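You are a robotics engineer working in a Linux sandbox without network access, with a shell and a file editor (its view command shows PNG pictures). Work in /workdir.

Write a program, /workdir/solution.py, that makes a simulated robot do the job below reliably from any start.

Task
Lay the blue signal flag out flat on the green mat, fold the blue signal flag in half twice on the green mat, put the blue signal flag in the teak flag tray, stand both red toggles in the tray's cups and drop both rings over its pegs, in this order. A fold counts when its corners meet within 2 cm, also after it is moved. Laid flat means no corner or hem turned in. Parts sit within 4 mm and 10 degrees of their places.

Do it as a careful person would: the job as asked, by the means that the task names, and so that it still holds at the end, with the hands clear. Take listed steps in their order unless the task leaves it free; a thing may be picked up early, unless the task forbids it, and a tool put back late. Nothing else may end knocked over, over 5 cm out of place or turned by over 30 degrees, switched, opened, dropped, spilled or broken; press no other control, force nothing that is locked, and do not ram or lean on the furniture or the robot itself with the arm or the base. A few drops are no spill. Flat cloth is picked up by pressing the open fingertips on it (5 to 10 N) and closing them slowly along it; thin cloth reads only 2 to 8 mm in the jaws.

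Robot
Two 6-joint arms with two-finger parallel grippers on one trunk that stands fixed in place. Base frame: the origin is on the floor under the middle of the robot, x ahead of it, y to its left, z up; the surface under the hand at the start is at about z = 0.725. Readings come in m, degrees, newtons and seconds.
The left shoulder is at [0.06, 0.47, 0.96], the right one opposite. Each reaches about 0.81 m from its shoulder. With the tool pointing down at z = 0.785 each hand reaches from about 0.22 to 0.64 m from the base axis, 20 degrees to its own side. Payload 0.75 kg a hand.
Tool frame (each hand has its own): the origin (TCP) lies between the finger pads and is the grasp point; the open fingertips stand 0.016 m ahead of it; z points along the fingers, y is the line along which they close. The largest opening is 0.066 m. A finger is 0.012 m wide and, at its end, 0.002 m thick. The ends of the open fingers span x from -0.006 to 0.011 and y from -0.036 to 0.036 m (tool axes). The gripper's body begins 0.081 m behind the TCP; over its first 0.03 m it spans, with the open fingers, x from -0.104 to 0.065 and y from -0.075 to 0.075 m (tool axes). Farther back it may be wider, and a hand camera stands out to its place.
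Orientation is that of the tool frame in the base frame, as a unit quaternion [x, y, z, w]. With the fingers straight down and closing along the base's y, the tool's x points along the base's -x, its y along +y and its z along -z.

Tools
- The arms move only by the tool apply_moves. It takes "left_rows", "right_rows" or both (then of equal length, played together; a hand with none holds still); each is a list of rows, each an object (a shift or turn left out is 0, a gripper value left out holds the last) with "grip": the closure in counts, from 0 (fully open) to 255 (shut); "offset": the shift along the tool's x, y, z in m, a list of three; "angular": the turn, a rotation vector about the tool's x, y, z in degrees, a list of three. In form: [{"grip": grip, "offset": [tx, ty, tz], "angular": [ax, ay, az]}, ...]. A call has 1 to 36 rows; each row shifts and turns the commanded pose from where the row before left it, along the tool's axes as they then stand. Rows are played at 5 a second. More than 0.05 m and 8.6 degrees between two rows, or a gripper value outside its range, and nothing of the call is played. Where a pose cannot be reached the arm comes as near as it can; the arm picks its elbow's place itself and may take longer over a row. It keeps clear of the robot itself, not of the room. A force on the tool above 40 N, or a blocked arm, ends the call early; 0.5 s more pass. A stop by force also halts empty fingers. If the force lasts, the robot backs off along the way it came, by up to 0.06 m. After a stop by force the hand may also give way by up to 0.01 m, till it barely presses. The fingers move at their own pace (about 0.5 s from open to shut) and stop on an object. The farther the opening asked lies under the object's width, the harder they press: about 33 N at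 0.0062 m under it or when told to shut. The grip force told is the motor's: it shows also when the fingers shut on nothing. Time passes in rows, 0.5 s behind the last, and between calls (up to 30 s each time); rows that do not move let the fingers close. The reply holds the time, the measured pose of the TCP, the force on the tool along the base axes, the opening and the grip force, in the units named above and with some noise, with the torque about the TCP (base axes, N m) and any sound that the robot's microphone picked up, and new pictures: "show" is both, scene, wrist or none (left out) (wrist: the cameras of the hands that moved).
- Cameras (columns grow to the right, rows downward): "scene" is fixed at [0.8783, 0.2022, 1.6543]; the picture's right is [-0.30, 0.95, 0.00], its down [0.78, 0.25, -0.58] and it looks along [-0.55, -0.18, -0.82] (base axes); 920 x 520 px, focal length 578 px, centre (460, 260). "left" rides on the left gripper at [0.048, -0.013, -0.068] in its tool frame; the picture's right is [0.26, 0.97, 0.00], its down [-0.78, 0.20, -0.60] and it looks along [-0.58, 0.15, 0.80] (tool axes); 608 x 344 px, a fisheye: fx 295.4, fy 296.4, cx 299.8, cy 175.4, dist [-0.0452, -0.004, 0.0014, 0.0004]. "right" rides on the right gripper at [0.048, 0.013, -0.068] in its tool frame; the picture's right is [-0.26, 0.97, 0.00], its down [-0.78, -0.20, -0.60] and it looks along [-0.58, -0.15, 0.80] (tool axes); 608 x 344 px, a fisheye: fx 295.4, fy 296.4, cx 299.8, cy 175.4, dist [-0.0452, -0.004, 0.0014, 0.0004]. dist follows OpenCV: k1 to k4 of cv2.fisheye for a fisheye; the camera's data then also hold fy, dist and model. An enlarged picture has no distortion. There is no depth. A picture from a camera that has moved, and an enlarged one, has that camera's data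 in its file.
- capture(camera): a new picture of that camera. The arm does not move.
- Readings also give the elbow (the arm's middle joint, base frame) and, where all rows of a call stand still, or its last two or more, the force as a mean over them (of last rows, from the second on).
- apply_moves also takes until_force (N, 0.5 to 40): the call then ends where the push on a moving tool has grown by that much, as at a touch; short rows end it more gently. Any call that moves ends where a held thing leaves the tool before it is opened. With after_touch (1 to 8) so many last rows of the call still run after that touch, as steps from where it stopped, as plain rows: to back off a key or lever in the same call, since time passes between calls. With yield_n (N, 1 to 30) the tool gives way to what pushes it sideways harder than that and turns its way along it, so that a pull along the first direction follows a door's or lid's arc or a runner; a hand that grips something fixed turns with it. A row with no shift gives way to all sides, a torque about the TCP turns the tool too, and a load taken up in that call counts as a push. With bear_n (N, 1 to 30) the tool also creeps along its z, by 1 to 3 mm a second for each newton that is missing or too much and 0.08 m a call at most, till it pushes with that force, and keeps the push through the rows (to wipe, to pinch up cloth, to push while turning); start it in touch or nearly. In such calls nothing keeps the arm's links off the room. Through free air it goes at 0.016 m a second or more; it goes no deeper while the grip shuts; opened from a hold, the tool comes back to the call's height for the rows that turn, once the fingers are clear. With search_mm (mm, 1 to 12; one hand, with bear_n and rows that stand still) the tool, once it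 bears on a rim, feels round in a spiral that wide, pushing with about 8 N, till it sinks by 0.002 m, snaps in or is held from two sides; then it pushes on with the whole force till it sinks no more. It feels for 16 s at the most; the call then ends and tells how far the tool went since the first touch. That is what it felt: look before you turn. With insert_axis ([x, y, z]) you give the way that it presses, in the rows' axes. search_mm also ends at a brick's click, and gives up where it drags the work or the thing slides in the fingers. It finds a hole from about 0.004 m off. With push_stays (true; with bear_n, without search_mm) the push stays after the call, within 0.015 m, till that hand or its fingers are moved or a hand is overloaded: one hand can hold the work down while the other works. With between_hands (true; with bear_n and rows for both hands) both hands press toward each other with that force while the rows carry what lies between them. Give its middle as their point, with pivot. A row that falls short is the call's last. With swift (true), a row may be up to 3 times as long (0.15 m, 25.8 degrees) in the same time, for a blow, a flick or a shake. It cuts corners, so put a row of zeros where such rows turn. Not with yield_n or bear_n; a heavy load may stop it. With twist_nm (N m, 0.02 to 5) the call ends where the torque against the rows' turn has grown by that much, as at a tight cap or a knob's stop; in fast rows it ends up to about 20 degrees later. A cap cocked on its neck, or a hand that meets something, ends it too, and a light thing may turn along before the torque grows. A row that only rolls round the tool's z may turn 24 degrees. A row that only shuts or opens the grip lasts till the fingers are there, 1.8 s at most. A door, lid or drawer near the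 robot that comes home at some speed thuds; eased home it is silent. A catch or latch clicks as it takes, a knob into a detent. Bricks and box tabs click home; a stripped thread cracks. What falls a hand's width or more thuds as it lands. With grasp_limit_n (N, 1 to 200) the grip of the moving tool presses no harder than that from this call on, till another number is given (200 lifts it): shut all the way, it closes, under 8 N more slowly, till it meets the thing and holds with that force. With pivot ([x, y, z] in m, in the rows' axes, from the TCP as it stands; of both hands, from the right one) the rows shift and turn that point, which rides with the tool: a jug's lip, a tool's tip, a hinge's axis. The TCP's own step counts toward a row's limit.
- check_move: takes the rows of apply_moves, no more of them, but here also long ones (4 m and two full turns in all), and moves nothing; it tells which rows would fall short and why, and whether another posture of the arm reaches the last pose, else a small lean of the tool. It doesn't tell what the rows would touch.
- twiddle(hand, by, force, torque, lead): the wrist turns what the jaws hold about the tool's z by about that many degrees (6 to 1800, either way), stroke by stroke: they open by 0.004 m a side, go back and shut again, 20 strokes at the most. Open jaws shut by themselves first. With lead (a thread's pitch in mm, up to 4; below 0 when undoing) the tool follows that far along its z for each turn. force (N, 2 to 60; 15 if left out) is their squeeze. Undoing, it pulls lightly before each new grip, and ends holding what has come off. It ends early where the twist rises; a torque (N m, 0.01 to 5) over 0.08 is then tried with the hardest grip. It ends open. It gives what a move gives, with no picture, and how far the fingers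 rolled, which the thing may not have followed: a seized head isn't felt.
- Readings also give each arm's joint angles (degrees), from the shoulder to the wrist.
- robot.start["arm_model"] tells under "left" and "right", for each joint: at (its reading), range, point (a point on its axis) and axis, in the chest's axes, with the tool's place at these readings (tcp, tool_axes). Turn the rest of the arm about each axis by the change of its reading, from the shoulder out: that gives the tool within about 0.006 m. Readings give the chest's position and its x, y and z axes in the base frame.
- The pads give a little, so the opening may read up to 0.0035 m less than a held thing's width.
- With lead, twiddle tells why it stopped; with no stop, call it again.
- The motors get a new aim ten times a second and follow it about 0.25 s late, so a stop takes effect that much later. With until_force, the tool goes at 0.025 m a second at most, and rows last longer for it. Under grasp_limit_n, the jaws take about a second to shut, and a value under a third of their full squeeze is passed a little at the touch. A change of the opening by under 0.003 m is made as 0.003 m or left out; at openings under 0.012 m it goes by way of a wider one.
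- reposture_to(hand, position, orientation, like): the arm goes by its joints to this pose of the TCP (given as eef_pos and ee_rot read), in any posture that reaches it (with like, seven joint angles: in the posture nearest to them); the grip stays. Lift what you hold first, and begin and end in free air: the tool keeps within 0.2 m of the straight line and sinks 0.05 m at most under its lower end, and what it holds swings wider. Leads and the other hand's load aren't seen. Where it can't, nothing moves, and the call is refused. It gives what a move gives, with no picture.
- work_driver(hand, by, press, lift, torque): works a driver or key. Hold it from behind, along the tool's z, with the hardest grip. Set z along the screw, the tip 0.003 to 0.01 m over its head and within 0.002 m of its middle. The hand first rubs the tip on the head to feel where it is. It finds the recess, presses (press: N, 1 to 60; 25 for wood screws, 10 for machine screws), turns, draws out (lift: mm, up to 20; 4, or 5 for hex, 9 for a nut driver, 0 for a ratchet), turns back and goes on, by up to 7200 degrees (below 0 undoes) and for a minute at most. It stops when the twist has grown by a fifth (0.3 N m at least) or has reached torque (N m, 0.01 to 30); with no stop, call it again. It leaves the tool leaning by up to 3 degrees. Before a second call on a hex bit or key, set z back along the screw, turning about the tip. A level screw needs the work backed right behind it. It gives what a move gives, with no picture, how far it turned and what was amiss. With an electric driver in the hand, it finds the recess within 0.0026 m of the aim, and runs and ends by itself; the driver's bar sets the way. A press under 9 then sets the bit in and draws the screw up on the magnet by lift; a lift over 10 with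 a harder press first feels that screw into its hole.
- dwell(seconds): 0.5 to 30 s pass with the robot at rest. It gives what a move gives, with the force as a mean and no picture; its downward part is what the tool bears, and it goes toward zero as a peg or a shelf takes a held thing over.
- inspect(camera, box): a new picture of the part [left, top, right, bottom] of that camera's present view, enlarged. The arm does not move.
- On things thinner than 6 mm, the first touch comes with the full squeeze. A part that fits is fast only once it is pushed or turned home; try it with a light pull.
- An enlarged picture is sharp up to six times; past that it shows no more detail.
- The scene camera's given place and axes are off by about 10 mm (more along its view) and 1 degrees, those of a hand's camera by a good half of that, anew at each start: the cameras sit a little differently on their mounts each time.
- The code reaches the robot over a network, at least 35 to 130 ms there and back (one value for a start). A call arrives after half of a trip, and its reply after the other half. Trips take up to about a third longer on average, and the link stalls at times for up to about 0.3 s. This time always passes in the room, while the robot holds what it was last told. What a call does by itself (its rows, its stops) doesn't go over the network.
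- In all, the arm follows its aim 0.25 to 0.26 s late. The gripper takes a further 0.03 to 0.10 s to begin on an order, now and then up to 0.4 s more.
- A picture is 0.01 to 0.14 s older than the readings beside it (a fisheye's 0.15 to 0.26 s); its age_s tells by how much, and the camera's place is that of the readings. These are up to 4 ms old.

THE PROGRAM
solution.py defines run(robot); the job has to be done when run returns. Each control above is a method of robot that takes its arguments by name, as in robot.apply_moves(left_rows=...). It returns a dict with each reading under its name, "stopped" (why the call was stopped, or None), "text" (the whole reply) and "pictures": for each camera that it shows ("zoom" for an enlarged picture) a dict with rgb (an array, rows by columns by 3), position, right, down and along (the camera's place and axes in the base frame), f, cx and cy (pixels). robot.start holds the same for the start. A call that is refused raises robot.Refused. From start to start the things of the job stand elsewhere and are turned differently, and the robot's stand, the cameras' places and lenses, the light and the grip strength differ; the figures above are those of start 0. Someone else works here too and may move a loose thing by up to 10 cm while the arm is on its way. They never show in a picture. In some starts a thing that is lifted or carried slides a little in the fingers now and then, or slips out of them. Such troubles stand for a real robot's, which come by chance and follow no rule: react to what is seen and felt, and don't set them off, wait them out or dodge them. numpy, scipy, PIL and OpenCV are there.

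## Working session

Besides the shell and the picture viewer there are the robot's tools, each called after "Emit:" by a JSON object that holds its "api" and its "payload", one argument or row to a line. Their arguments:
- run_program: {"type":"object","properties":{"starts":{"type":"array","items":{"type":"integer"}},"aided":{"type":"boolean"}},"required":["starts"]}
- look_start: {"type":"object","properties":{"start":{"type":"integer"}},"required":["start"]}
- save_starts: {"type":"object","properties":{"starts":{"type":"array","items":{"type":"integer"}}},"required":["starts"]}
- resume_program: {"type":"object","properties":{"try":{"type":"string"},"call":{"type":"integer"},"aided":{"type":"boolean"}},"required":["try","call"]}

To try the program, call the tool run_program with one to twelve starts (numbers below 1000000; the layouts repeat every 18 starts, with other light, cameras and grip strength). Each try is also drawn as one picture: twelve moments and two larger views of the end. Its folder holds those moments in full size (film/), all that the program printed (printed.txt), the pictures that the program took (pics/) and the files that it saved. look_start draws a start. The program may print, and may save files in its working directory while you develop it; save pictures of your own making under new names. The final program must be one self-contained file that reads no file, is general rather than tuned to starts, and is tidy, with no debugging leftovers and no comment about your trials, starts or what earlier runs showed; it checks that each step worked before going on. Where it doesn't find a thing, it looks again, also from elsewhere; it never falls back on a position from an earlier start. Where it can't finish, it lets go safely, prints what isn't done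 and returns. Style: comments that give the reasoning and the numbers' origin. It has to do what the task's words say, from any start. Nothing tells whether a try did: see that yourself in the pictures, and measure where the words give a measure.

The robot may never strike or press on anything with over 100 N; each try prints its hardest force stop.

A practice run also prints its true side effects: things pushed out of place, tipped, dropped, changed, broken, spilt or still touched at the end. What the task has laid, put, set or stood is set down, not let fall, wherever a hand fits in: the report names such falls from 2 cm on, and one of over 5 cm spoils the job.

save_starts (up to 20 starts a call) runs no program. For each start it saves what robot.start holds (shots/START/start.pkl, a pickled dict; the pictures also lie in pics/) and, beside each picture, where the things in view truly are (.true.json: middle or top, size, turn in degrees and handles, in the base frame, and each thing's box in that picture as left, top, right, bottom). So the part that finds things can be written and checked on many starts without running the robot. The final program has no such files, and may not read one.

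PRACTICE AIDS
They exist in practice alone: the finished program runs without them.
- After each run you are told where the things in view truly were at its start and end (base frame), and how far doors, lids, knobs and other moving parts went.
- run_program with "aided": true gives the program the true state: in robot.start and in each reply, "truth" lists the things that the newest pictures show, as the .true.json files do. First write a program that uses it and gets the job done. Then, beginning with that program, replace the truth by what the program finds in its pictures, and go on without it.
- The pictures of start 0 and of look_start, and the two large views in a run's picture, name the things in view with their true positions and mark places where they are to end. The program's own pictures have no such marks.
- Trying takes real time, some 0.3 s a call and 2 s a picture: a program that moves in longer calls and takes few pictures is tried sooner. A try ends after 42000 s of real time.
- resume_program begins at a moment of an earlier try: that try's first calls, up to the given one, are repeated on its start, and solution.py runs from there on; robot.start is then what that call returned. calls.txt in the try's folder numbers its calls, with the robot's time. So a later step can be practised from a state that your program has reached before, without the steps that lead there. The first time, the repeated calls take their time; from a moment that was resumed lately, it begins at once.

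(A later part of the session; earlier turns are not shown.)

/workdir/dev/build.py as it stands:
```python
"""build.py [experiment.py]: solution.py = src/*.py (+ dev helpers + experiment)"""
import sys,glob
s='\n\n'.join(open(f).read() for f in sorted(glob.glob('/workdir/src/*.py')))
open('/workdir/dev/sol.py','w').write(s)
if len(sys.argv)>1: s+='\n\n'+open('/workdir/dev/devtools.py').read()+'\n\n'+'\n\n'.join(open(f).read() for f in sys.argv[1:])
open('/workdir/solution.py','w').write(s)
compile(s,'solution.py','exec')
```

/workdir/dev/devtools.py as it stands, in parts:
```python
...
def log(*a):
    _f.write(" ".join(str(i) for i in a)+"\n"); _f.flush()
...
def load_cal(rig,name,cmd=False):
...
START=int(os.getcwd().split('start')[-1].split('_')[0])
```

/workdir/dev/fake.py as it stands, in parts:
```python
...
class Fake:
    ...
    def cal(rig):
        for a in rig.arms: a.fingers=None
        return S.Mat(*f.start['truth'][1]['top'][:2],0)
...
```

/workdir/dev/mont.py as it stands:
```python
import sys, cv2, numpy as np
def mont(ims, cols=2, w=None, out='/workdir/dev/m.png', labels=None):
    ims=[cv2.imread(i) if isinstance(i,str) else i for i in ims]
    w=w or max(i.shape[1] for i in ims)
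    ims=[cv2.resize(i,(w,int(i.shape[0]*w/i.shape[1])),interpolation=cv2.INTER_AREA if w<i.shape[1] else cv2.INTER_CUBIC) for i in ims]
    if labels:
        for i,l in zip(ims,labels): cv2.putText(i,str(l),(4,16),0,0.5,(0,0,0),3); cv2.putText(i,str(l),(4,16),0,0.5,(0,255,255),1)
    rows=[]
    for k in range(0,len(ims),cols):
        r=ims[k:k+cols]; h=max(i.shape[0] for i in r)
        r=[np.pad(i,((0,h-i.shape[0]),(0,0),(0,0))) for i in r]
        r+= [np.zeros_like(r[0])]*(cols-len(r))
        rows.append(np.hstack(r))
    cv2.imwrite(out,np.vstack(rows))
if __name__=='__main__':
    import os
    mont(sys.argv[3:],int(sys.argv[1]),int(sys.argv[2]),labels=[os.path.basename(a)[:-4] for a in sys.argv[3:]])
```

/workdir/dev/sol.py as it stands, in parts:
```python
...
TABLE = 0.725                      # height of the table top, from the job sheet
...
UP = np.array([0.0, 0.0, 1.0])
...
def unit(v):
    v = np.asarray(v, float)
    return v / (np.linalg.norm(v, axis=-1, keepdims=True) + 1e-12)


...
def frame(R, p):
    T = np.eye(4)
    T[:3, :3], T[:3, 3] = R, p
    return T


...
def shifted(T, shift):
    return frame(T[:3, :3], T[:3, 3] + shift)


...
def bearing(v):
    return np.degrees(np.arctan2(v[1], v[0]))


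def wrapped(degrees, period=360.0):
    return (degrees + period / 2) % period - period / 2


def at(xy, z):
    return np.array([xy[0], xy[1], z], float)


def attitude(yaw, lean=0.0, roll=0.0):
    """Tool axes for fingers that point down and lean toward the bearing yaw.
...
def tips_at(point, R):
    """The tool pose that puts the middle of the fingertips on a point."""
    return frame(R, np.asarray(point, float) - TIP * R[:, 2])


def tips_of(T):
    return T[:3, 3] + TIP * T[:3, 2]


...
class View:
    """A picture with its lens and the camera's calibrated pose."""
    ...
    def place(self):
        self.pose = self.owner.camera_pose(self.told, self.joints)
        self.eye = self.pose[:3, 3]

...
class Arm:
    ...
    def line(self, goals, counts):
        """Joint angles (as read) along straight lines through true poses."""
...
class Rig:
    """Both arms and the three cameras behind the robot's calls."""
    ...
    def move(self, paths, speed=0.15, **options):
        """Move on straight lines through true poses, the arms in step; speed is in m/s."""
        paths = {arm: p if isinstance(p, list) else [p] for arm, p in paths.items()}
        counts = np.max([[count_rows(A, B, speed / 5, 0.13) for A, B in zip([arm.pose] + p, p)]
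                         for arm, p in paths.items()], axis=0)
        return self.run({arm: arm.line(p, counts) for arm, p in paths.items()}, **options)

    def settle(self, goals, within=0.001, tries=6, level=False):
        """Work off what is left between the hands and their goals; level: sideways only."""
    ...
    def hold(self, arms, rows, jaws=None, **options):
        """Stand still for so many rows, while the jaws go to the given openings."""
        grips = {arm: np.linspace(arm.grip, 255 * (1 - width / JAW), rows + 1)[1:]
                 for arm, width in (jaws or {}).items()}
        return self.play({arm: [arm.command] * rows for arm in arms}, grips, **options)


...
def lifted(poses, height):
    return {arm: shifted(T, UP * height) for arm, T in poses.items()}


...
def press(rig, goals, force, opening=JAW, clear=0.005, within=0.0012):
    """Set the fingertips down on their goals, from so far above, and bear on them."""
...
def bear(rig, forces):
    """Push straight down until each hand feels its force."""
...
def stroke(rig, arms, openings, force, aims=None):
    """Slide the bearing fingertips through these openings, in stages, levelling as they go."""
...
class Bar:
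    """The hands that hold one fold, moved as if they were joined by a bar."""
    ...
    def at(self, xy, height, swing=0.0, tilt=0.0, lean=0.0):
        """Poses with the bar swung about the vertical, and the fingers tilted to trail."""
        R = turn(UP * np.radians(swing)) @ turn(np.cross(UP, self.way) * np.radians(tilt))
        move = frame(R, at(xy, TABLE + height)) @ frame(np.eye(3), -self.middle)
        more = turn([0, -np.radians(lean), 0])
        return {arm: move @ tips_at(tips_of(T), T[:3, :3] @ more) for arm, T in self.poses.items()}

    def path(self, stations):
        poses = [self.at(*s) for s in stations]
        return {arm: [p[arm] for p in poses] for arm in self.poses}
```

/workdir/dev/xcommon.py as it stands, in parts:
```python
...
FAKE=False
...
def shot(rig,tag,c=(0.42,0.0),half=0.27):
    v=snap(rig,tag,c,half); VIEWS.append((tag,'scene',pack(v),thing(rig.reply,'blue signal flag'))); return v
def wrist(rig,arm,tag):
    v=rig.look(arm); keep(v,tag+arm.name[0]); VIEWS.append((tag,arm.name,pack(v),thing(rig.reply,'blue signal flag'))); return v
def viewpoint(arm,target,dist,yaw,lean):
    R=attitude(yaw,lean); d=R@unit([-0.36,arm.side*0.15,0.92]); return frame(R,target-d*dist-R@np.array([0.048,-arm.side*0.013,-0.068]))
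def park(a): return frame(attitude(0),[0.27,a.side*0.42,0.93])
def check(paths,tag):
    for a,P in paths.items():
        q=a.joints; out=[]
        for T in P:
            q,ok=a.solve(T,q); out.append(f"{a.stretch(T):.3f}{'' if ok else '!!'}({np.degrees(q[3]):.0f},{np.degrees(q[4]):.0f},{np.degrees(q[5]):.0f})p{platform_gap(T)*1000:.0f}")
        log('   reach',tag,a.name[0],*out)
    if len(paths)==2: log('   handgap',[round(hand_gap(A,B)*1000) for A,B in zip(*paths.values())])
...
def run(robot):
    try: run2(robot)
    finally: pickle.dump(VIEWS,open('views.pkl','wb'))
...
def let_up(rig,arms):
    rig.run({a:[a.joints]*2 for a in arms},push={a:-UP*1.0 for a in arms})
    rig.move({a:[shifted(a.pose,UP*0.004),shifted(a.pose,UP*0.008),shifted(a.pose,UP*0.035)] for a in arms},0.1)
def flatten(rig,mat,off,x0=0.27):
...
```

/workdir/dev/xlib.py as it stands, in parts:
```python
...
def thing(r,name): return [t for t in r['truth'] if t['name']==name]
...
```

View /workdir/dev/m.png

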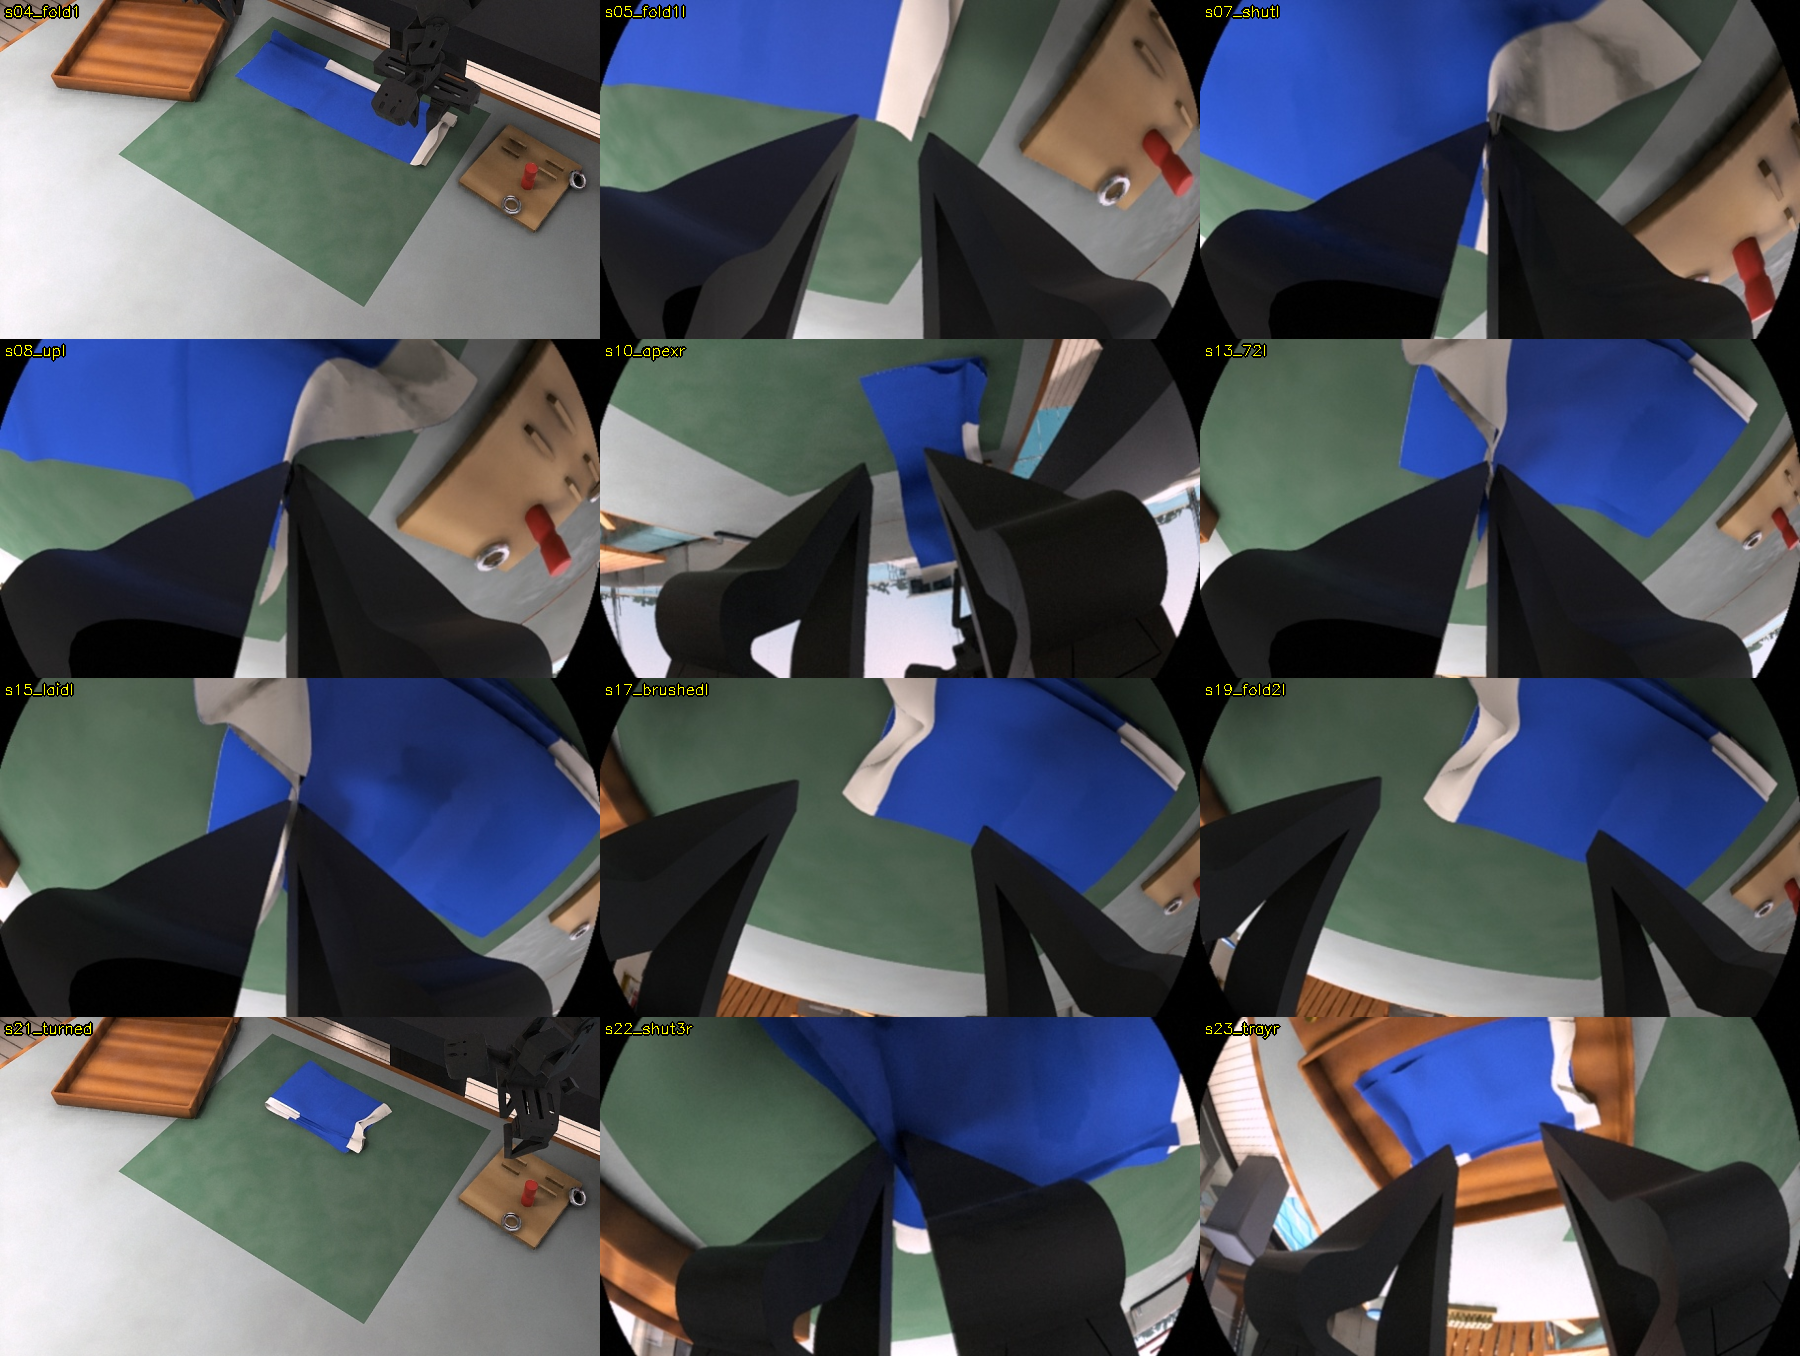

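View /workdir/runs/016_start54/film.png

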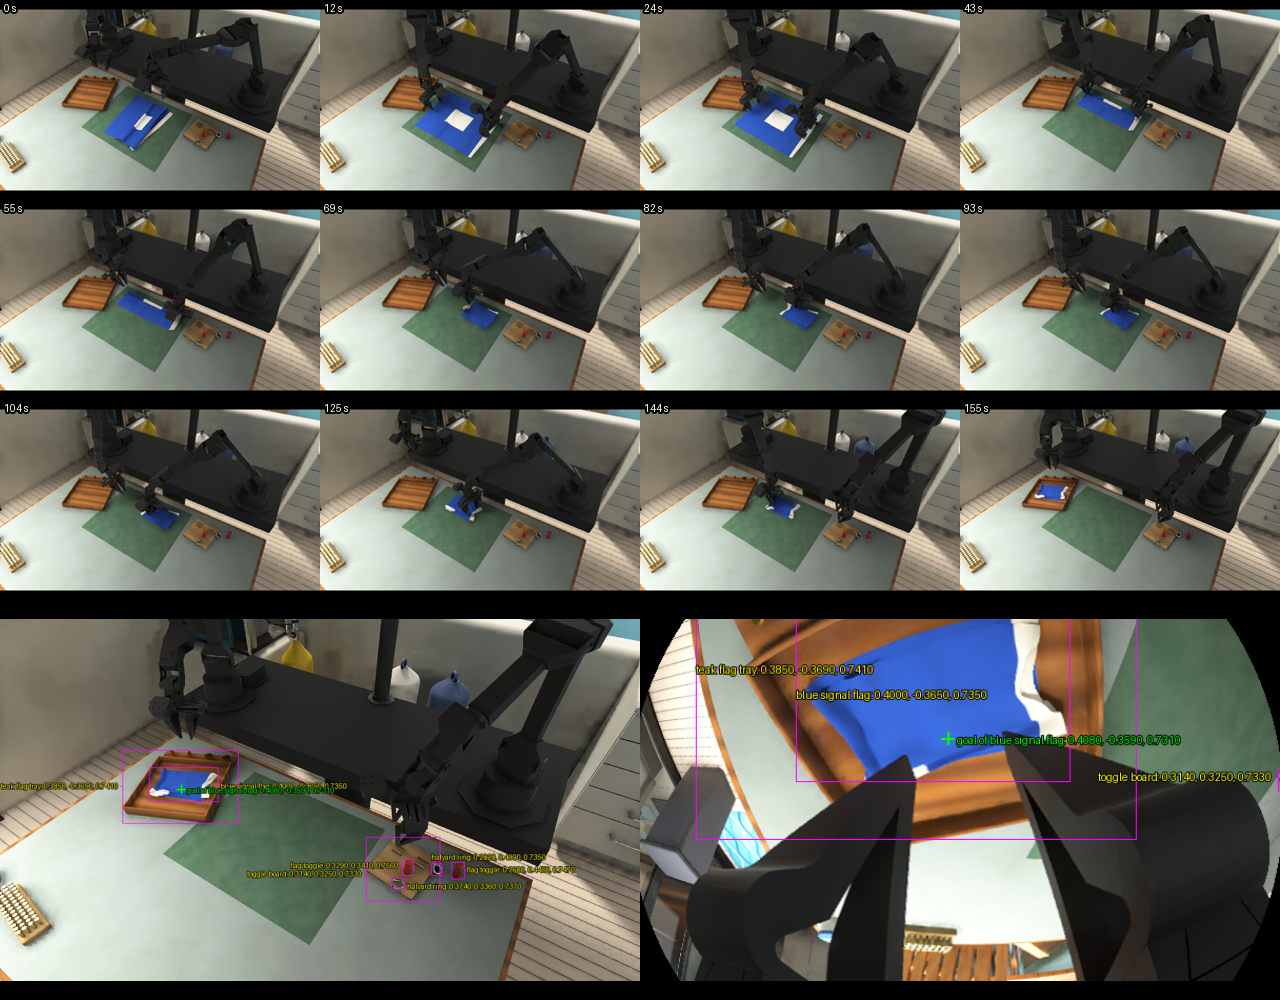

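```bash
cd /workdir; ls -la dev | head -60; ls runs | sed 's/_start.*//' | sort | uniq -c; grep -A14 "FOLD1" runs/016_start54/log.txt | cut -c1-150;  grep -A14 "FOLD1" runs/016_start90/log.txt | cut -c1-150
```

```text
total 21320
drwxr-xr-x 3 agent agent    4096 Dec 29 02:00 .
drwxr-xr-x 8 agent agent    4096 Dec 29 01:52 ..
drwxr-xr-x 2 agent agent    4096 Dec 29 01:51 __pycache__
-rw-r--r-- 1 agent agent    1916 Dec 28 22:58 an12.py
-rw-r--r-- 1 agent agent     811 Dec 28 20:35 beam.py
-rw-r--r-- 1 agent agent     420 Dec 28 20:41 build.py
-rw-r--r-- 1 agent agent 2376948 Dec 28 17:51 cal1.pkl
-rw-r--r-- 1 agent agent    1014 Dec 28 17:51 cal1.py
-rw-r--r-- 1 agent agent    2172 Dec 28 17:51 cal2.py
-rw-r--r-- 1 agent agent     953 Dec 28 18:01 cal3.py
-rw-r--r-- 1 agent agent    1082 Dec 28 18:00 cal4.py
-rw-r--r-- 1 agent agent     936 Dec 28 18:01 cal5.py
-rw-r--r-- 1 agent agent    1635 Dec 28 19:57 carve.py
-rw-r--r-- 1 agent agent     717 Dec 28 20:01 col.py
-rw-r--r-- 1 agent agent    1832 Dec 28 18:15 devtools.py
-rw-r--r-- 1 agent agent    2167 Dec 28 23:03 fake.py
-rwxr-xr-x 1 agent agent     245 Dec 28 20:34 gaps.sh
-rw-r--r-- 1 agent agent 1480856 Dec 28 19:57 hull.npy
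-rwxr-xr-x 1 agent agent     218 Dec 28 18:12 last.sh
-rw-r--r-- 1 agent agent  176839 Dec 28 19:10 layouts.png
-rw-r--r-- 1 agent agent    1477 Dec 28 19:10 layouts.py
-rw-r--r-- 1 agent agent 2646370 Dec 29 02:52 m.png
-rw-r--r-- 1 agent agent 2179688 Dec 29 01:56 m1.png
-rw-r--r-- 1 agent agent     924 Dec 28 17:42 mont.py
-rw-r--r-- 1 agent agent    1043 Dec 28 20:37 plan2.py
-rw-r--r-- 1 agent agent   24320 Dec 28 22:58 r12.npy
-rw-r--r-- 1 agent agent     294 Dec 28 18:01 replay.py
-rw-r--r-- 1 agent agent     687 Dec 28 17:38 sheet.py
-rw-r--r-- 1 agent agent 4330225 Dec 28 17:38 sheet0.png
-rw-r--r-- 1 agent agent 4008407 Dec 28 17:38 sheet1.png
-rw-r--r-- 1 agent agent 4336131 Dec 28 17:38 sheet2.png
-rw-r--r-- 1 agent agent   34173 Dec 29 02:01 sol.py
-rw-r--r-- 1 agent agent    1285 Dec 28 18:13 stiff.py
-rw-r--r-- 1 agent agent    1221 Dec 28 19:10 stiff2.py
-rw-r--r-- 1 agent agent    3434 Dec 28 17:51 vis.py
-rw-r--r-- 1 agent agent     379 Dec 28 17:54 x1.py
-rw-r--r-- 1 agent agent    6514 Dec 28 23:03 x10.py
-rw-r--r-- 1 agent agent    4753 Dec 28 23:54 x11.py
-rw-r--r-- 1 agent agent    5335 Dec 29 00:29 x12.py
-rw-r--r-- 1 agent agent    6247 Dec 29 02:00 x13.py
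-rw-r--r-- 1 agent agent    1634 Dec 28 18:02 x2.py
-rw-r--r-- 1 agent agent    5019 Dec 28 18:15 x3.py
-rw-r--r-- 1 agent agent    4916 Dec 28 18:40 x4.py
-rw-r--r-- 1 agent agent    2128 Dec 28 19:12 x5.py
-rw-r--r-- 1 agent agent    8467 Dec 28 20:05 x6.py
-rw-r--r-- 1 agent agent    5748 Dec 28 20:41 x7.py
-rw-r--r-- 1 agent agent    5220 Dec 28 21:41 x8.py
-rw-r--r-- 1 agent agent    3900 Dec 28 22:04 x9.py
-rw-r--r-- 1 agent agent    8301 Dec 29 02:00 xcommon.py
-rw-r--r-- 1 agent agent    3272 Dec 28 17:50 xlib.py
      1 002
      4 003
      6 004
      1 005
     12 006
     12 007
      3 008
     12 009
     12 010
     12 011
     12 012
     12 013
     12 014
     12 015
     12 016
   GAPS FOLD1 t 44.0 [[0.373, 0.195, 0.727], [0.369, -0.184, 0.725], [0.382, -0.182, 0.725], [0.381, 0.191, 0.738]] open 0.4 top 0.752 | 03 [ 8. -4. 1
down     l t51.5 tip [0.3365 0.1884 0.7395] err [-0.2  0.2  1.1] F [ 0.5 -0.7  2.3] w 0.0329 0.1 
touch    l t52.7 tip [0.3365 0.1877 0.7277] err [-0.2 -0.6  1.3] F [-3.8  2.6  3. ] w 0.0329 0.1 
   felt [np.float64(12.4)] [14]
bear     l t53.9 tip [0.3353 0.1888 0.7262] err [-1.4  0.5 -0.3] F [ 0.9  1.5 14.4] w 0.0329 1.2 
   stroke [np.float64(0.033)] ['l -0.83 z1.1 F16 w33.7'] 
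   stroke [np.float64(0.0285)] ['l -0.53 z1.3 F15 w28.9'] 
   stroke [np.float64(0.024)] ['l -0.69 z1.3 F17 w24.1'] 
   stroke [np.float64(0.0195)] ['l -0.96 z1.0 F16 w17.8'] 
   stroke [np.float64(0.015)] ['l -0.97 z1.2 F18 w14.4'] 
   stroke [0, 0] ['l -0.54 z1.3 F20 w1.9'] 
   REL shut     tip [331. 191.   1.] x [363. 380. 393. 370.] y [ 208. -154. -153.  211.] z [18.  0.  0. 26.] MAX 366.0 open 0.39 top 0.752 w 0.0019 
   REL up       tip [334. 180.  48.] x [366. 382. 394. 380.] y [ 205. -148. -147.  182.] z [54.  0.  0. 64.] MAX 357.0 open 0.37 top 0.789 w 0.0019 
   REL dragged  tip [337. 230. 177.] x [369. 373. 385. 384.] y [257. -13. -13. 233.] z [182.   0.   0. 195.] MAX 326.0 open 0.29 top 0.92 w 0.0019 
   REL apex     tip [338. 165. 167.] x [369. 373. 385. 383.] y [191.  -7.  -7. 171.] z [175.   0.   0. 185.] MAX 265.0 open 0.21 top 0.92 w 0.0019 
   GAPS FOLD1 t 43.0 [[0.371, 0.195, 0.727], [0.368, -0.182, 0.725], [0.383, -0.183, 0.725], [0.383, 0.19, 0.738]] open 0.41 top 0.746 | 03 [12. -5. 1
down     l t50.4 tip [0.3232 0.1893 0.7371] err [1.4 1.  0.1] F [-2.4  2.9  2.5] w 0.0326 0.1 
touch    l t52.9 tip [0.323  0.1868 0.7255] err [ 1.3 -1.5  0.5] F [-1.4  1.6  1.2] w 0.0326 0.0 
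   felt [np.float64(15.6)] [10]
bear     l t54.1 tip [0.323  0.1868 0.7244] err [ 1.3 -1.5 -0.6] F [ 0.3  0.8 17.6] w 0.0326 0.0 
   stroke [np.float64(0.033)] ['l -0.69 z-0.5 F19 w33.0'] 
   stroke [np.float64(0.0285)] ['l -0.58 z-0.2 F14 w28.5'] 
   stroke [np.float64(0.024)] ['l -0.81 z-0.2 F18 w23.7'] 
   stroke [np.float64(0.0195)] ['l -0.69 z-0.1 F14 w18.2'] 
   stroke [np.float64(0.015)] ['l -0.69 z-0.2 F18 w14.7'] 
   stroke [0, 0] ['l -0.46 z-0.0 F14 w1.0'] 
   REL shut     tip [324. 188.  -0.] x [367. 371. 382. 381.] y [ 205. -160. -161.  207.] z [23.  0.  0. 20.] MAX 369.0 open 0.39 top 0.748 w 0.001 
   REL up       tip [321. 178.  48.] x [365. 372. 384. 383.] y [ 212. -158. -158.  175.] z [21.  0.  0. 68.] MAX 371.0 open 0.4 top 0.793 w 0.001 
   REL retry    tip [321. 189.  47.] x [367. 372. 384. 381.] y [ 212. -158. -158.  212.] z [20.  0.  0. 17.] MAX 371.0 open 0.4 top 0.745 w 0.048 
down     l t68.8 tip [0.3062 0.2018 0.7376] err [-0.6  0.5  0.6] F [-1.6  0.8  2.8] w 0.0371 0.1 
```

```bash
cd /workdir; python3 - <<'E'
import cv2,numpy as np
a=cv2.imread('shots/0/pics/000_left.png'); b=cv2.imread('shots/0/pics/000_right.png'); c=cv2.imread('shots/0/pics/000_scene.png')[130:400,280:600]
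c=cv2.resize(c,None,fx=3,fy=3,interpolation=cv2.INTER_CUBIC)
cv2.imwrite('/tmp/c.png',c)
E
python3 dev/mont.py 3 600 /tmp/c.png runs/016_start54/s01_flat.jpg runs/016_start90/s07_shutl.jpg runs/016_start90/s08_upl.jpg runs/016_start0/s07_shutl.jpg runs/016_start0/s08_upl.jpg runs/016_start180/s07_shutl.jpg runs/016_start180/s08_upl.jpg runs/016_start72/s08_upl.jpg
```

```text
(no output)
```

View /workdir/dev/m.png

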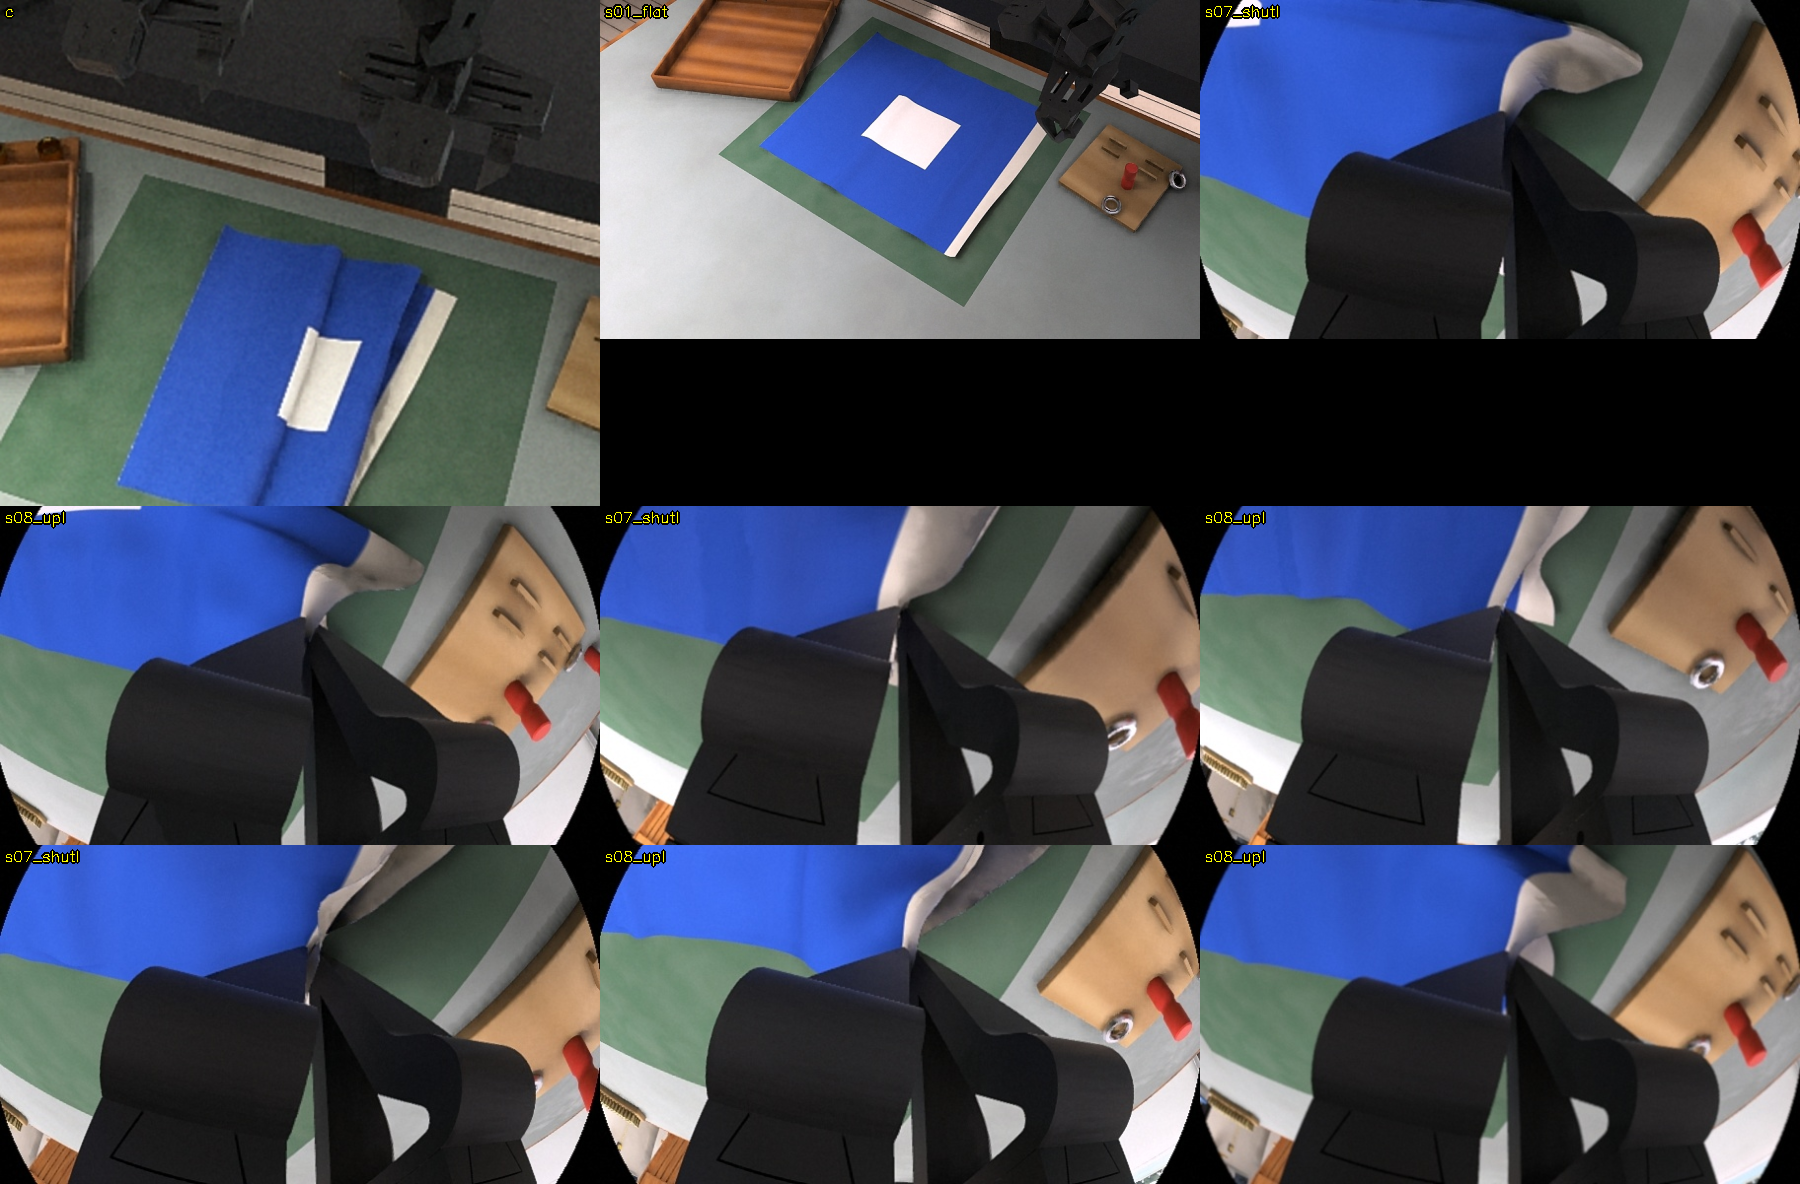

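```bash
cd /workdir; cat > dev/x14.py <<'E'
def own(rig,off,fake):
    if FAKE: return np.array(fake,float)
    return np.array(thing(rig.reply,'blue signal flag')[0]['own_corners'])+np.r_[off,0]
def pairs(rig,tag,off,P,arms,body):
    f=thing(rig.reply,'blue signal flag')
    if not f: return
    f=f[0]; C=np.array(f['own_corners'])+np.r_[off,0]; side=np.cross(UP,body); m=np.mean([tips_of(a.pose) for a in arms],axis=0)
    B=np.array([body,side,UP]); D=np.linalg.norm(C[:,None]-C,axis=2)*1000
    r=lambda v:str((v*1000).round().astype(int).tolist()).replace(' ','')
    log(f"   P {tag:8s} tip{r(m-UP*TABLE)} s{r((C-m)@body)} t{r((C-m)@side)} z{r(C[:,2]-TABLE)} gap",*[r(B@(C[i]-C[j])) for i,j in P],f"MAX {D.max():.0f} open {f['lies_open']} top {f['top_z']} w",*[round(a.width*1000,1) for a in arms],(rig.reply['stopped'] or '')[:50])
def nip(rig,G,w,F=10):
    press(rig,G,F,opening=w,within=0.002)
    st=[[w],[w-0.006]]+([[w-0.013]] if w>0.035 else []); last=st[-1][0]
    stroke(rig,list(G),st+[[x for x in np.arange(last-0.011,0.008,-0.012)]+[0,0]],F)
def fold_c(rig,off,tag,G,body,L,w,P,start,speed,style,tilt,fakes):
    arms=list(G); side=np.cross(UP,body); pr=lambda t:pairs(rig,tag+t,off,P,arms,body)
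    C=own(rig,off,fakes[0]); nip(rig,G,w); pr('shut')
    for x in arms: wrist(rig,x,tag+'shut')
    bar=Bar({x:tips_at(at(tips_of(x.pose),TABLE),G[x][:3,:3]) for x in arms},body)
    C1=own(rig,off,fakes[0]); held=[i for i,j in P]; free=[j for i,j in P]
    a=L-np.mean((C1[free]-bar.middle)@body); lat=np.mean((bar.middle-C[held])@side); log('   a',round(a*1000),'lat',round(lat*1000))
    Lf=L-a; r=L/2-a; e=at(start,0); sw=wrapped(bearing(fakes[2])-bearing(body)); body=fakes[2]; side=np.cross(UP,body)
    Q=bar.path([(bar.middle,0.05),((bar.middle+e)/2,Lf*0.6,sw/2),(e,Lf+0.025,sw)]); check(Q,'up'); rig.move(Q,0.15,rest=4); pr('hang'); shot(rig,tag+'hang')
    Sa=L/2+0.055
    Q=bar.path([(e+body*0.09,Lf-0.02,sw,-tilt*0.6),(e+body*0.15,Lf-0.08,sw,-tilt*0.9),(e+body*Sa,r+0.012,sw,-tilt)]); check(Q,'run'); rig.move(Q,speed); pr('down'); shot(rig,tag+'down')
    def aim():
        C=own(rig,off,fakes[1])[free]; b=body
        if len(arms)==2: b=unit(np.cross(C[0]-C[1],UP)*[1,1,0]); b=b*np.sign(b@body)
        return at(C.mean(0),0)+lat*np.cross(UP,b),b,sw+wrapped(bearing(b)-bearing(body))
    h,b,s=aim(); f=h+b*(L/2-0.008)
    def arc(deg): t=np.radians(deg); q=(r-0.008)*(1-0.12*np.sin(2*t)); return (f-b*q*np.sin(t),q*np.cos(t)+0.015,s,-tilt*max(0,1-deg/60))
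    Q=bar.path([arc(0),arc(30),arc(55),arc(75)]); check(Q,'arc'); rig.move(Q,0.1); pr('75')
    h,b,s=aim(); end=bar.at(h+b*a,0.006,s); rig.move(end,0.05,free=False); rig.settle(end,0.002,2); pr('laid')
    for x in arms: wrist(rig,x,tag+'laid')
    if style=='air':
        rig.hold(arms,4,jaws={x:0.05 for x in arms}); pr('open'); rig.move({x:shifted(x.pose,UP*0.05) for x in arms},0.1)
    elif style=='slide':
        rig.move({x:shifted(x.pose,-b*0.028) for x in arms},0.03,jaws={x:0.056 for x in arms}); pr('open'); rig.move({x:shifted(x.pose,UP*0.05) for x in arms},0.1)
    else:
        F=4; rig.move(lifted(end,-0.005),0.03,free=False); bear(rig,{x:F for x in arms}); pr('borne')
        rig.run({x:x.line([tips_at(tips_of(x.pose)-b*(w/2+0.003),end[x][:3,:3])],[6]) for x in arms},push={x:-UP*F for x in arms},jaws={x:w+0.006 for x in arms},rest=1); pr('open'); let_up(rig,arms)
    pr('FREE')
    for x in arms: wrist(rig,x,tag+'free')
    return b,a
def run2(robot):
    rig=Rig(robot); L,R=rig.arms
    mat=load_cal(rig,f'/workdir/runs/010_start{START}/cal.pkl'); rig.scene_view=View(robot.start['pictures']['scene'],rig.scene)
    off=mat.place[:2]-thing(robot.start,'green mat')[0]['top'][:2]; my=mat.place[1]; X,Y=np.eye(3)[:2]
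    w1,inset,v1,st1=[(32,20,.1,'air'),(40,20,.23,'press'),(50,20,.1,'slide'),(32,35,.23,'press'),(40,35,.1,'slide'),(50,35,.23,'air'),(26,20,.23,'slide'),(40,15,.1,'air'),(50,20,.1,'press'),(32,15,.23,'slide'),(40,50,.23,'air'),(40,25,.1,'press')][V%12]
    w2,along,v2,st2=[(40,40,.1,'press'),(40,65,.23,'air'),(50,40,.23,'slide'),(50,65,.1,'press'),(32,50,.23,'air'),(40,25,.23,'press'),(40,50,.1,'slide'),(32,30,.23,'slide'),(50,50,.23,'press'),(40,70,.1,'air'),(32,65,.23,'press'),(50,30,.1,'air')][V%12]
    log('mode',w1,inset,v1,st1,'|',w2,along,v2,st2); w1/=1000; w2/=1000; inset/=1000; along/=1000; flap=0.010
    flatten(rig,mat,off)
    F0=[[.265,.19,TABLE],[.265,-.185,TABLE],[.565,-.185,TABLE],[.565,.19,TABLE]]; F1=[[.31,.19,TABLE],[.31,-.185,TABLE],[.31,-.185,TABLE],[.31,.19,TABLE]]; F2=[[.3,.13,TABLE]]*4
    C=own(rig,off,F0)*[1,1,0]+UP*TABLE; u=unit(C[0]-C[1]); b=np.cross(u,UP)
    G={L:tips_at(C[0]-u*inset+b*(flap+w1/2),attitude(bearing(-u),0)),R:tips_at(C[1]+u*inset+b*(flap+w1/2),attitude(bearing(u),0))}
    fold_c(rig,off,'1',G,b,0.30,w1,[(0,3),(1,2)],(0.27,my),v1,st1,12,(F0,F1,X))
    rig.move({R:viewpoint(R,at((0.36,0.02),TABLE),0.30,90,25),L:shifted(L.pose,UP*0.12+Y*0.1)},0.22); shot(rig,'FOLD1')
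    C=own(rig,off,F1)*[1,1,0]+UP*TABLE; u=unit(C[0]+C[3]-C[1]-C[2]); b=np.cross(u,UP)
    c=u*min(C[0]@u,C[3]@u)+b*((C[0]+C[3])@b/2)+UP*TABLE
    G={L:tips_at(c+b*along-u*(flap+w2/2),attitude(bearing(b),0))}
    rig.move({R:frame(attitude(90,25),[0.33,-0.36,0.88]),L:shifted(G[L],UP*0.07)},0.22)
    fold_c(rig,off,'2',G,-u,0.377,w2,[(0,1),(3,2)],(0.28+along,my+0.19),v2,st2,25,(F1,F2,-Y))
    p=tips_of(L.pose); rig.move({L:viewpoint(L,at((p[0],p[1]),TABLE),0.2,0,5)},0.2); wrist(rig,L,'end'); rig.move({L:park(L)},0.22); shot(rig,'FOLD2'); pairs(rig,'END',off,[(0,1),(3,2)],[L],-Y)
E
python3 dev/build.py dev/xcommon.py dev/x14.py; for s in 0 18 36; do python3 dev/fake.py $s; grep -E "reach|handgap| a " /tmp/fake_start$s/log.txt; done
```

```text
t 58.80000000000041
   a 26 lat 0
   reach up l 0.380(-0,43,-38)p35 0.399(-0,62,-36)p136 0.459(-0,86,-35)p271
   reach up r 0.384(-0,43,-37)p35 0.404(-0,62,-36)p136 0.466(-0,87,-34)p271
   handgap [115, 115, 115]
   reach run l 0.466(-6,75,-41)p222 0.469(-8,64,-44)p158 0.488(-9,57,-47)p197
   reach run r 0.473(-6,76,-40)p222 0.475(-8,65,-43)p158 0.494(-9,58,-46)p197
   handgap [115, 115, 115]
   reach arc l 0.471(-10,55,-44)p174 0.445(-5,53,-44)p132 0.431(-1,51,-45)p110 0.416(-0,46,-44)p91
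   reach arc r 0.474(-10,55,-44)p174 0.448(-5,54,-43)p132 0.434(-1,52,-44)p110 0.419(-0,47,-43)p91
   handgap [115, 115, 115, 115]
   a 32 lat 40
   reach up l 0.426(0,48,47)p107 0.443(0,72,47)p179 0.516(0,101,47)p342
   reach run l 0.502(10,81,49)p282 0.487(15,64,48)p209 0.516(16,52,51)p112
   reach arc l 0.527(17,54,49)p117 0.505(8,58,52)p97 0.497(1,61,55)p97 0.478(0,55,54)p97
t 56.50000000000038
   a 30 lat 0
   reach up l 0.382(-0,43,-38)p39 0.399(-0,62,-37)p134 0.457(-0,86,-35)p267
   reach up r 0.386(-0,44,-38)p39 0.405(-0,62,-36)p134 0.464(-0,86,-34)p267
   handgap [115, 115, 115]
   reach run l 0.464(-6,74,-41)p218 0.467(-8,63,-44)p154 0.487(-9,57,-47)p197
   reach run r 0.471(-6,75,-40)p218 0.474(-8,64,-43)p154 0.493(-9,58,-46)p197
   handgap [115, 115, 115]
   reach arc l 0.470(-10,54,-44)p174 0.446(-5,53,-44)p134 0.432(-1,51,-45)p113 0.418(-0,46,-44)p94
   reach arc r 0.474(-10,55,-44)p174 0.449(-5,54,-43)p134 0.436(-1,52,-45)p113 0.422(-0,47,-44)p94
   handgap [115, 115, 115, 115]
   a 32 lat 65
   reach up l 0.443(0,50,44)p132 0.459(0,73,44)p179 0.529(0,102,44)p342
   reach run l 0.516(10,82,47)p282 0.501(16,66,46)p209 0.530(17,55,49)p122
   reach arc l 0.541(17,57,48)p122 0.520(9,61,50)p122 0.512(1,64,52)p122 0.493(0,58,52)p122
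t 56.10000000000038
   a 35 lat 0
   reach up l 0.385(-0,43,-39)p44 0.399(-0,61,-37)p131 0.454(-0,85,-35)p262
   reach up r 0.389(-0,44,-38)p44 0.405(-0,62,-36)p131 0.461(-0,85,-34)p262
   handgap [115, 115, 115]
   reach run l 0.462(-6,73,-41)p213 0.466(-8,62,-44)p149 0.486(-9,56,-47)p197
   reach run r 0.468(-6,74,-40)p213 0.472(-8,63,-43)p149 0.492(-9,57,-46)p197
   handgap [115, 115, 115]
   reach arc l 0.469(-10,54,-44)p174 0.447(-5,53,-44)p136 0.435(-1,51,-45)p116 0.421(-0,46,-45)p99
   reach arc r 0.472(-10,54,-44)p174 0.450(-5,53,-44)p136 0.438(-1,52,-45)p116 0.425(-0,47,-44)p99
   handgap [115, 115, 115, 115]
   a 37 lat 40
   reach up l 0.429(0,49,47)p107 0.444(0,71,47)p176 0.513(0,100,47)p337
   reach run l 0.499(10,80,49)p277 0.485(15,63,48)p204 0.515(16,51,51)p112
   reach arc l 0.526(17,53,49)p112 0.506(8,58,52)p97 0.500(1,61,55)p97 0.481(0,56,54)p97
```

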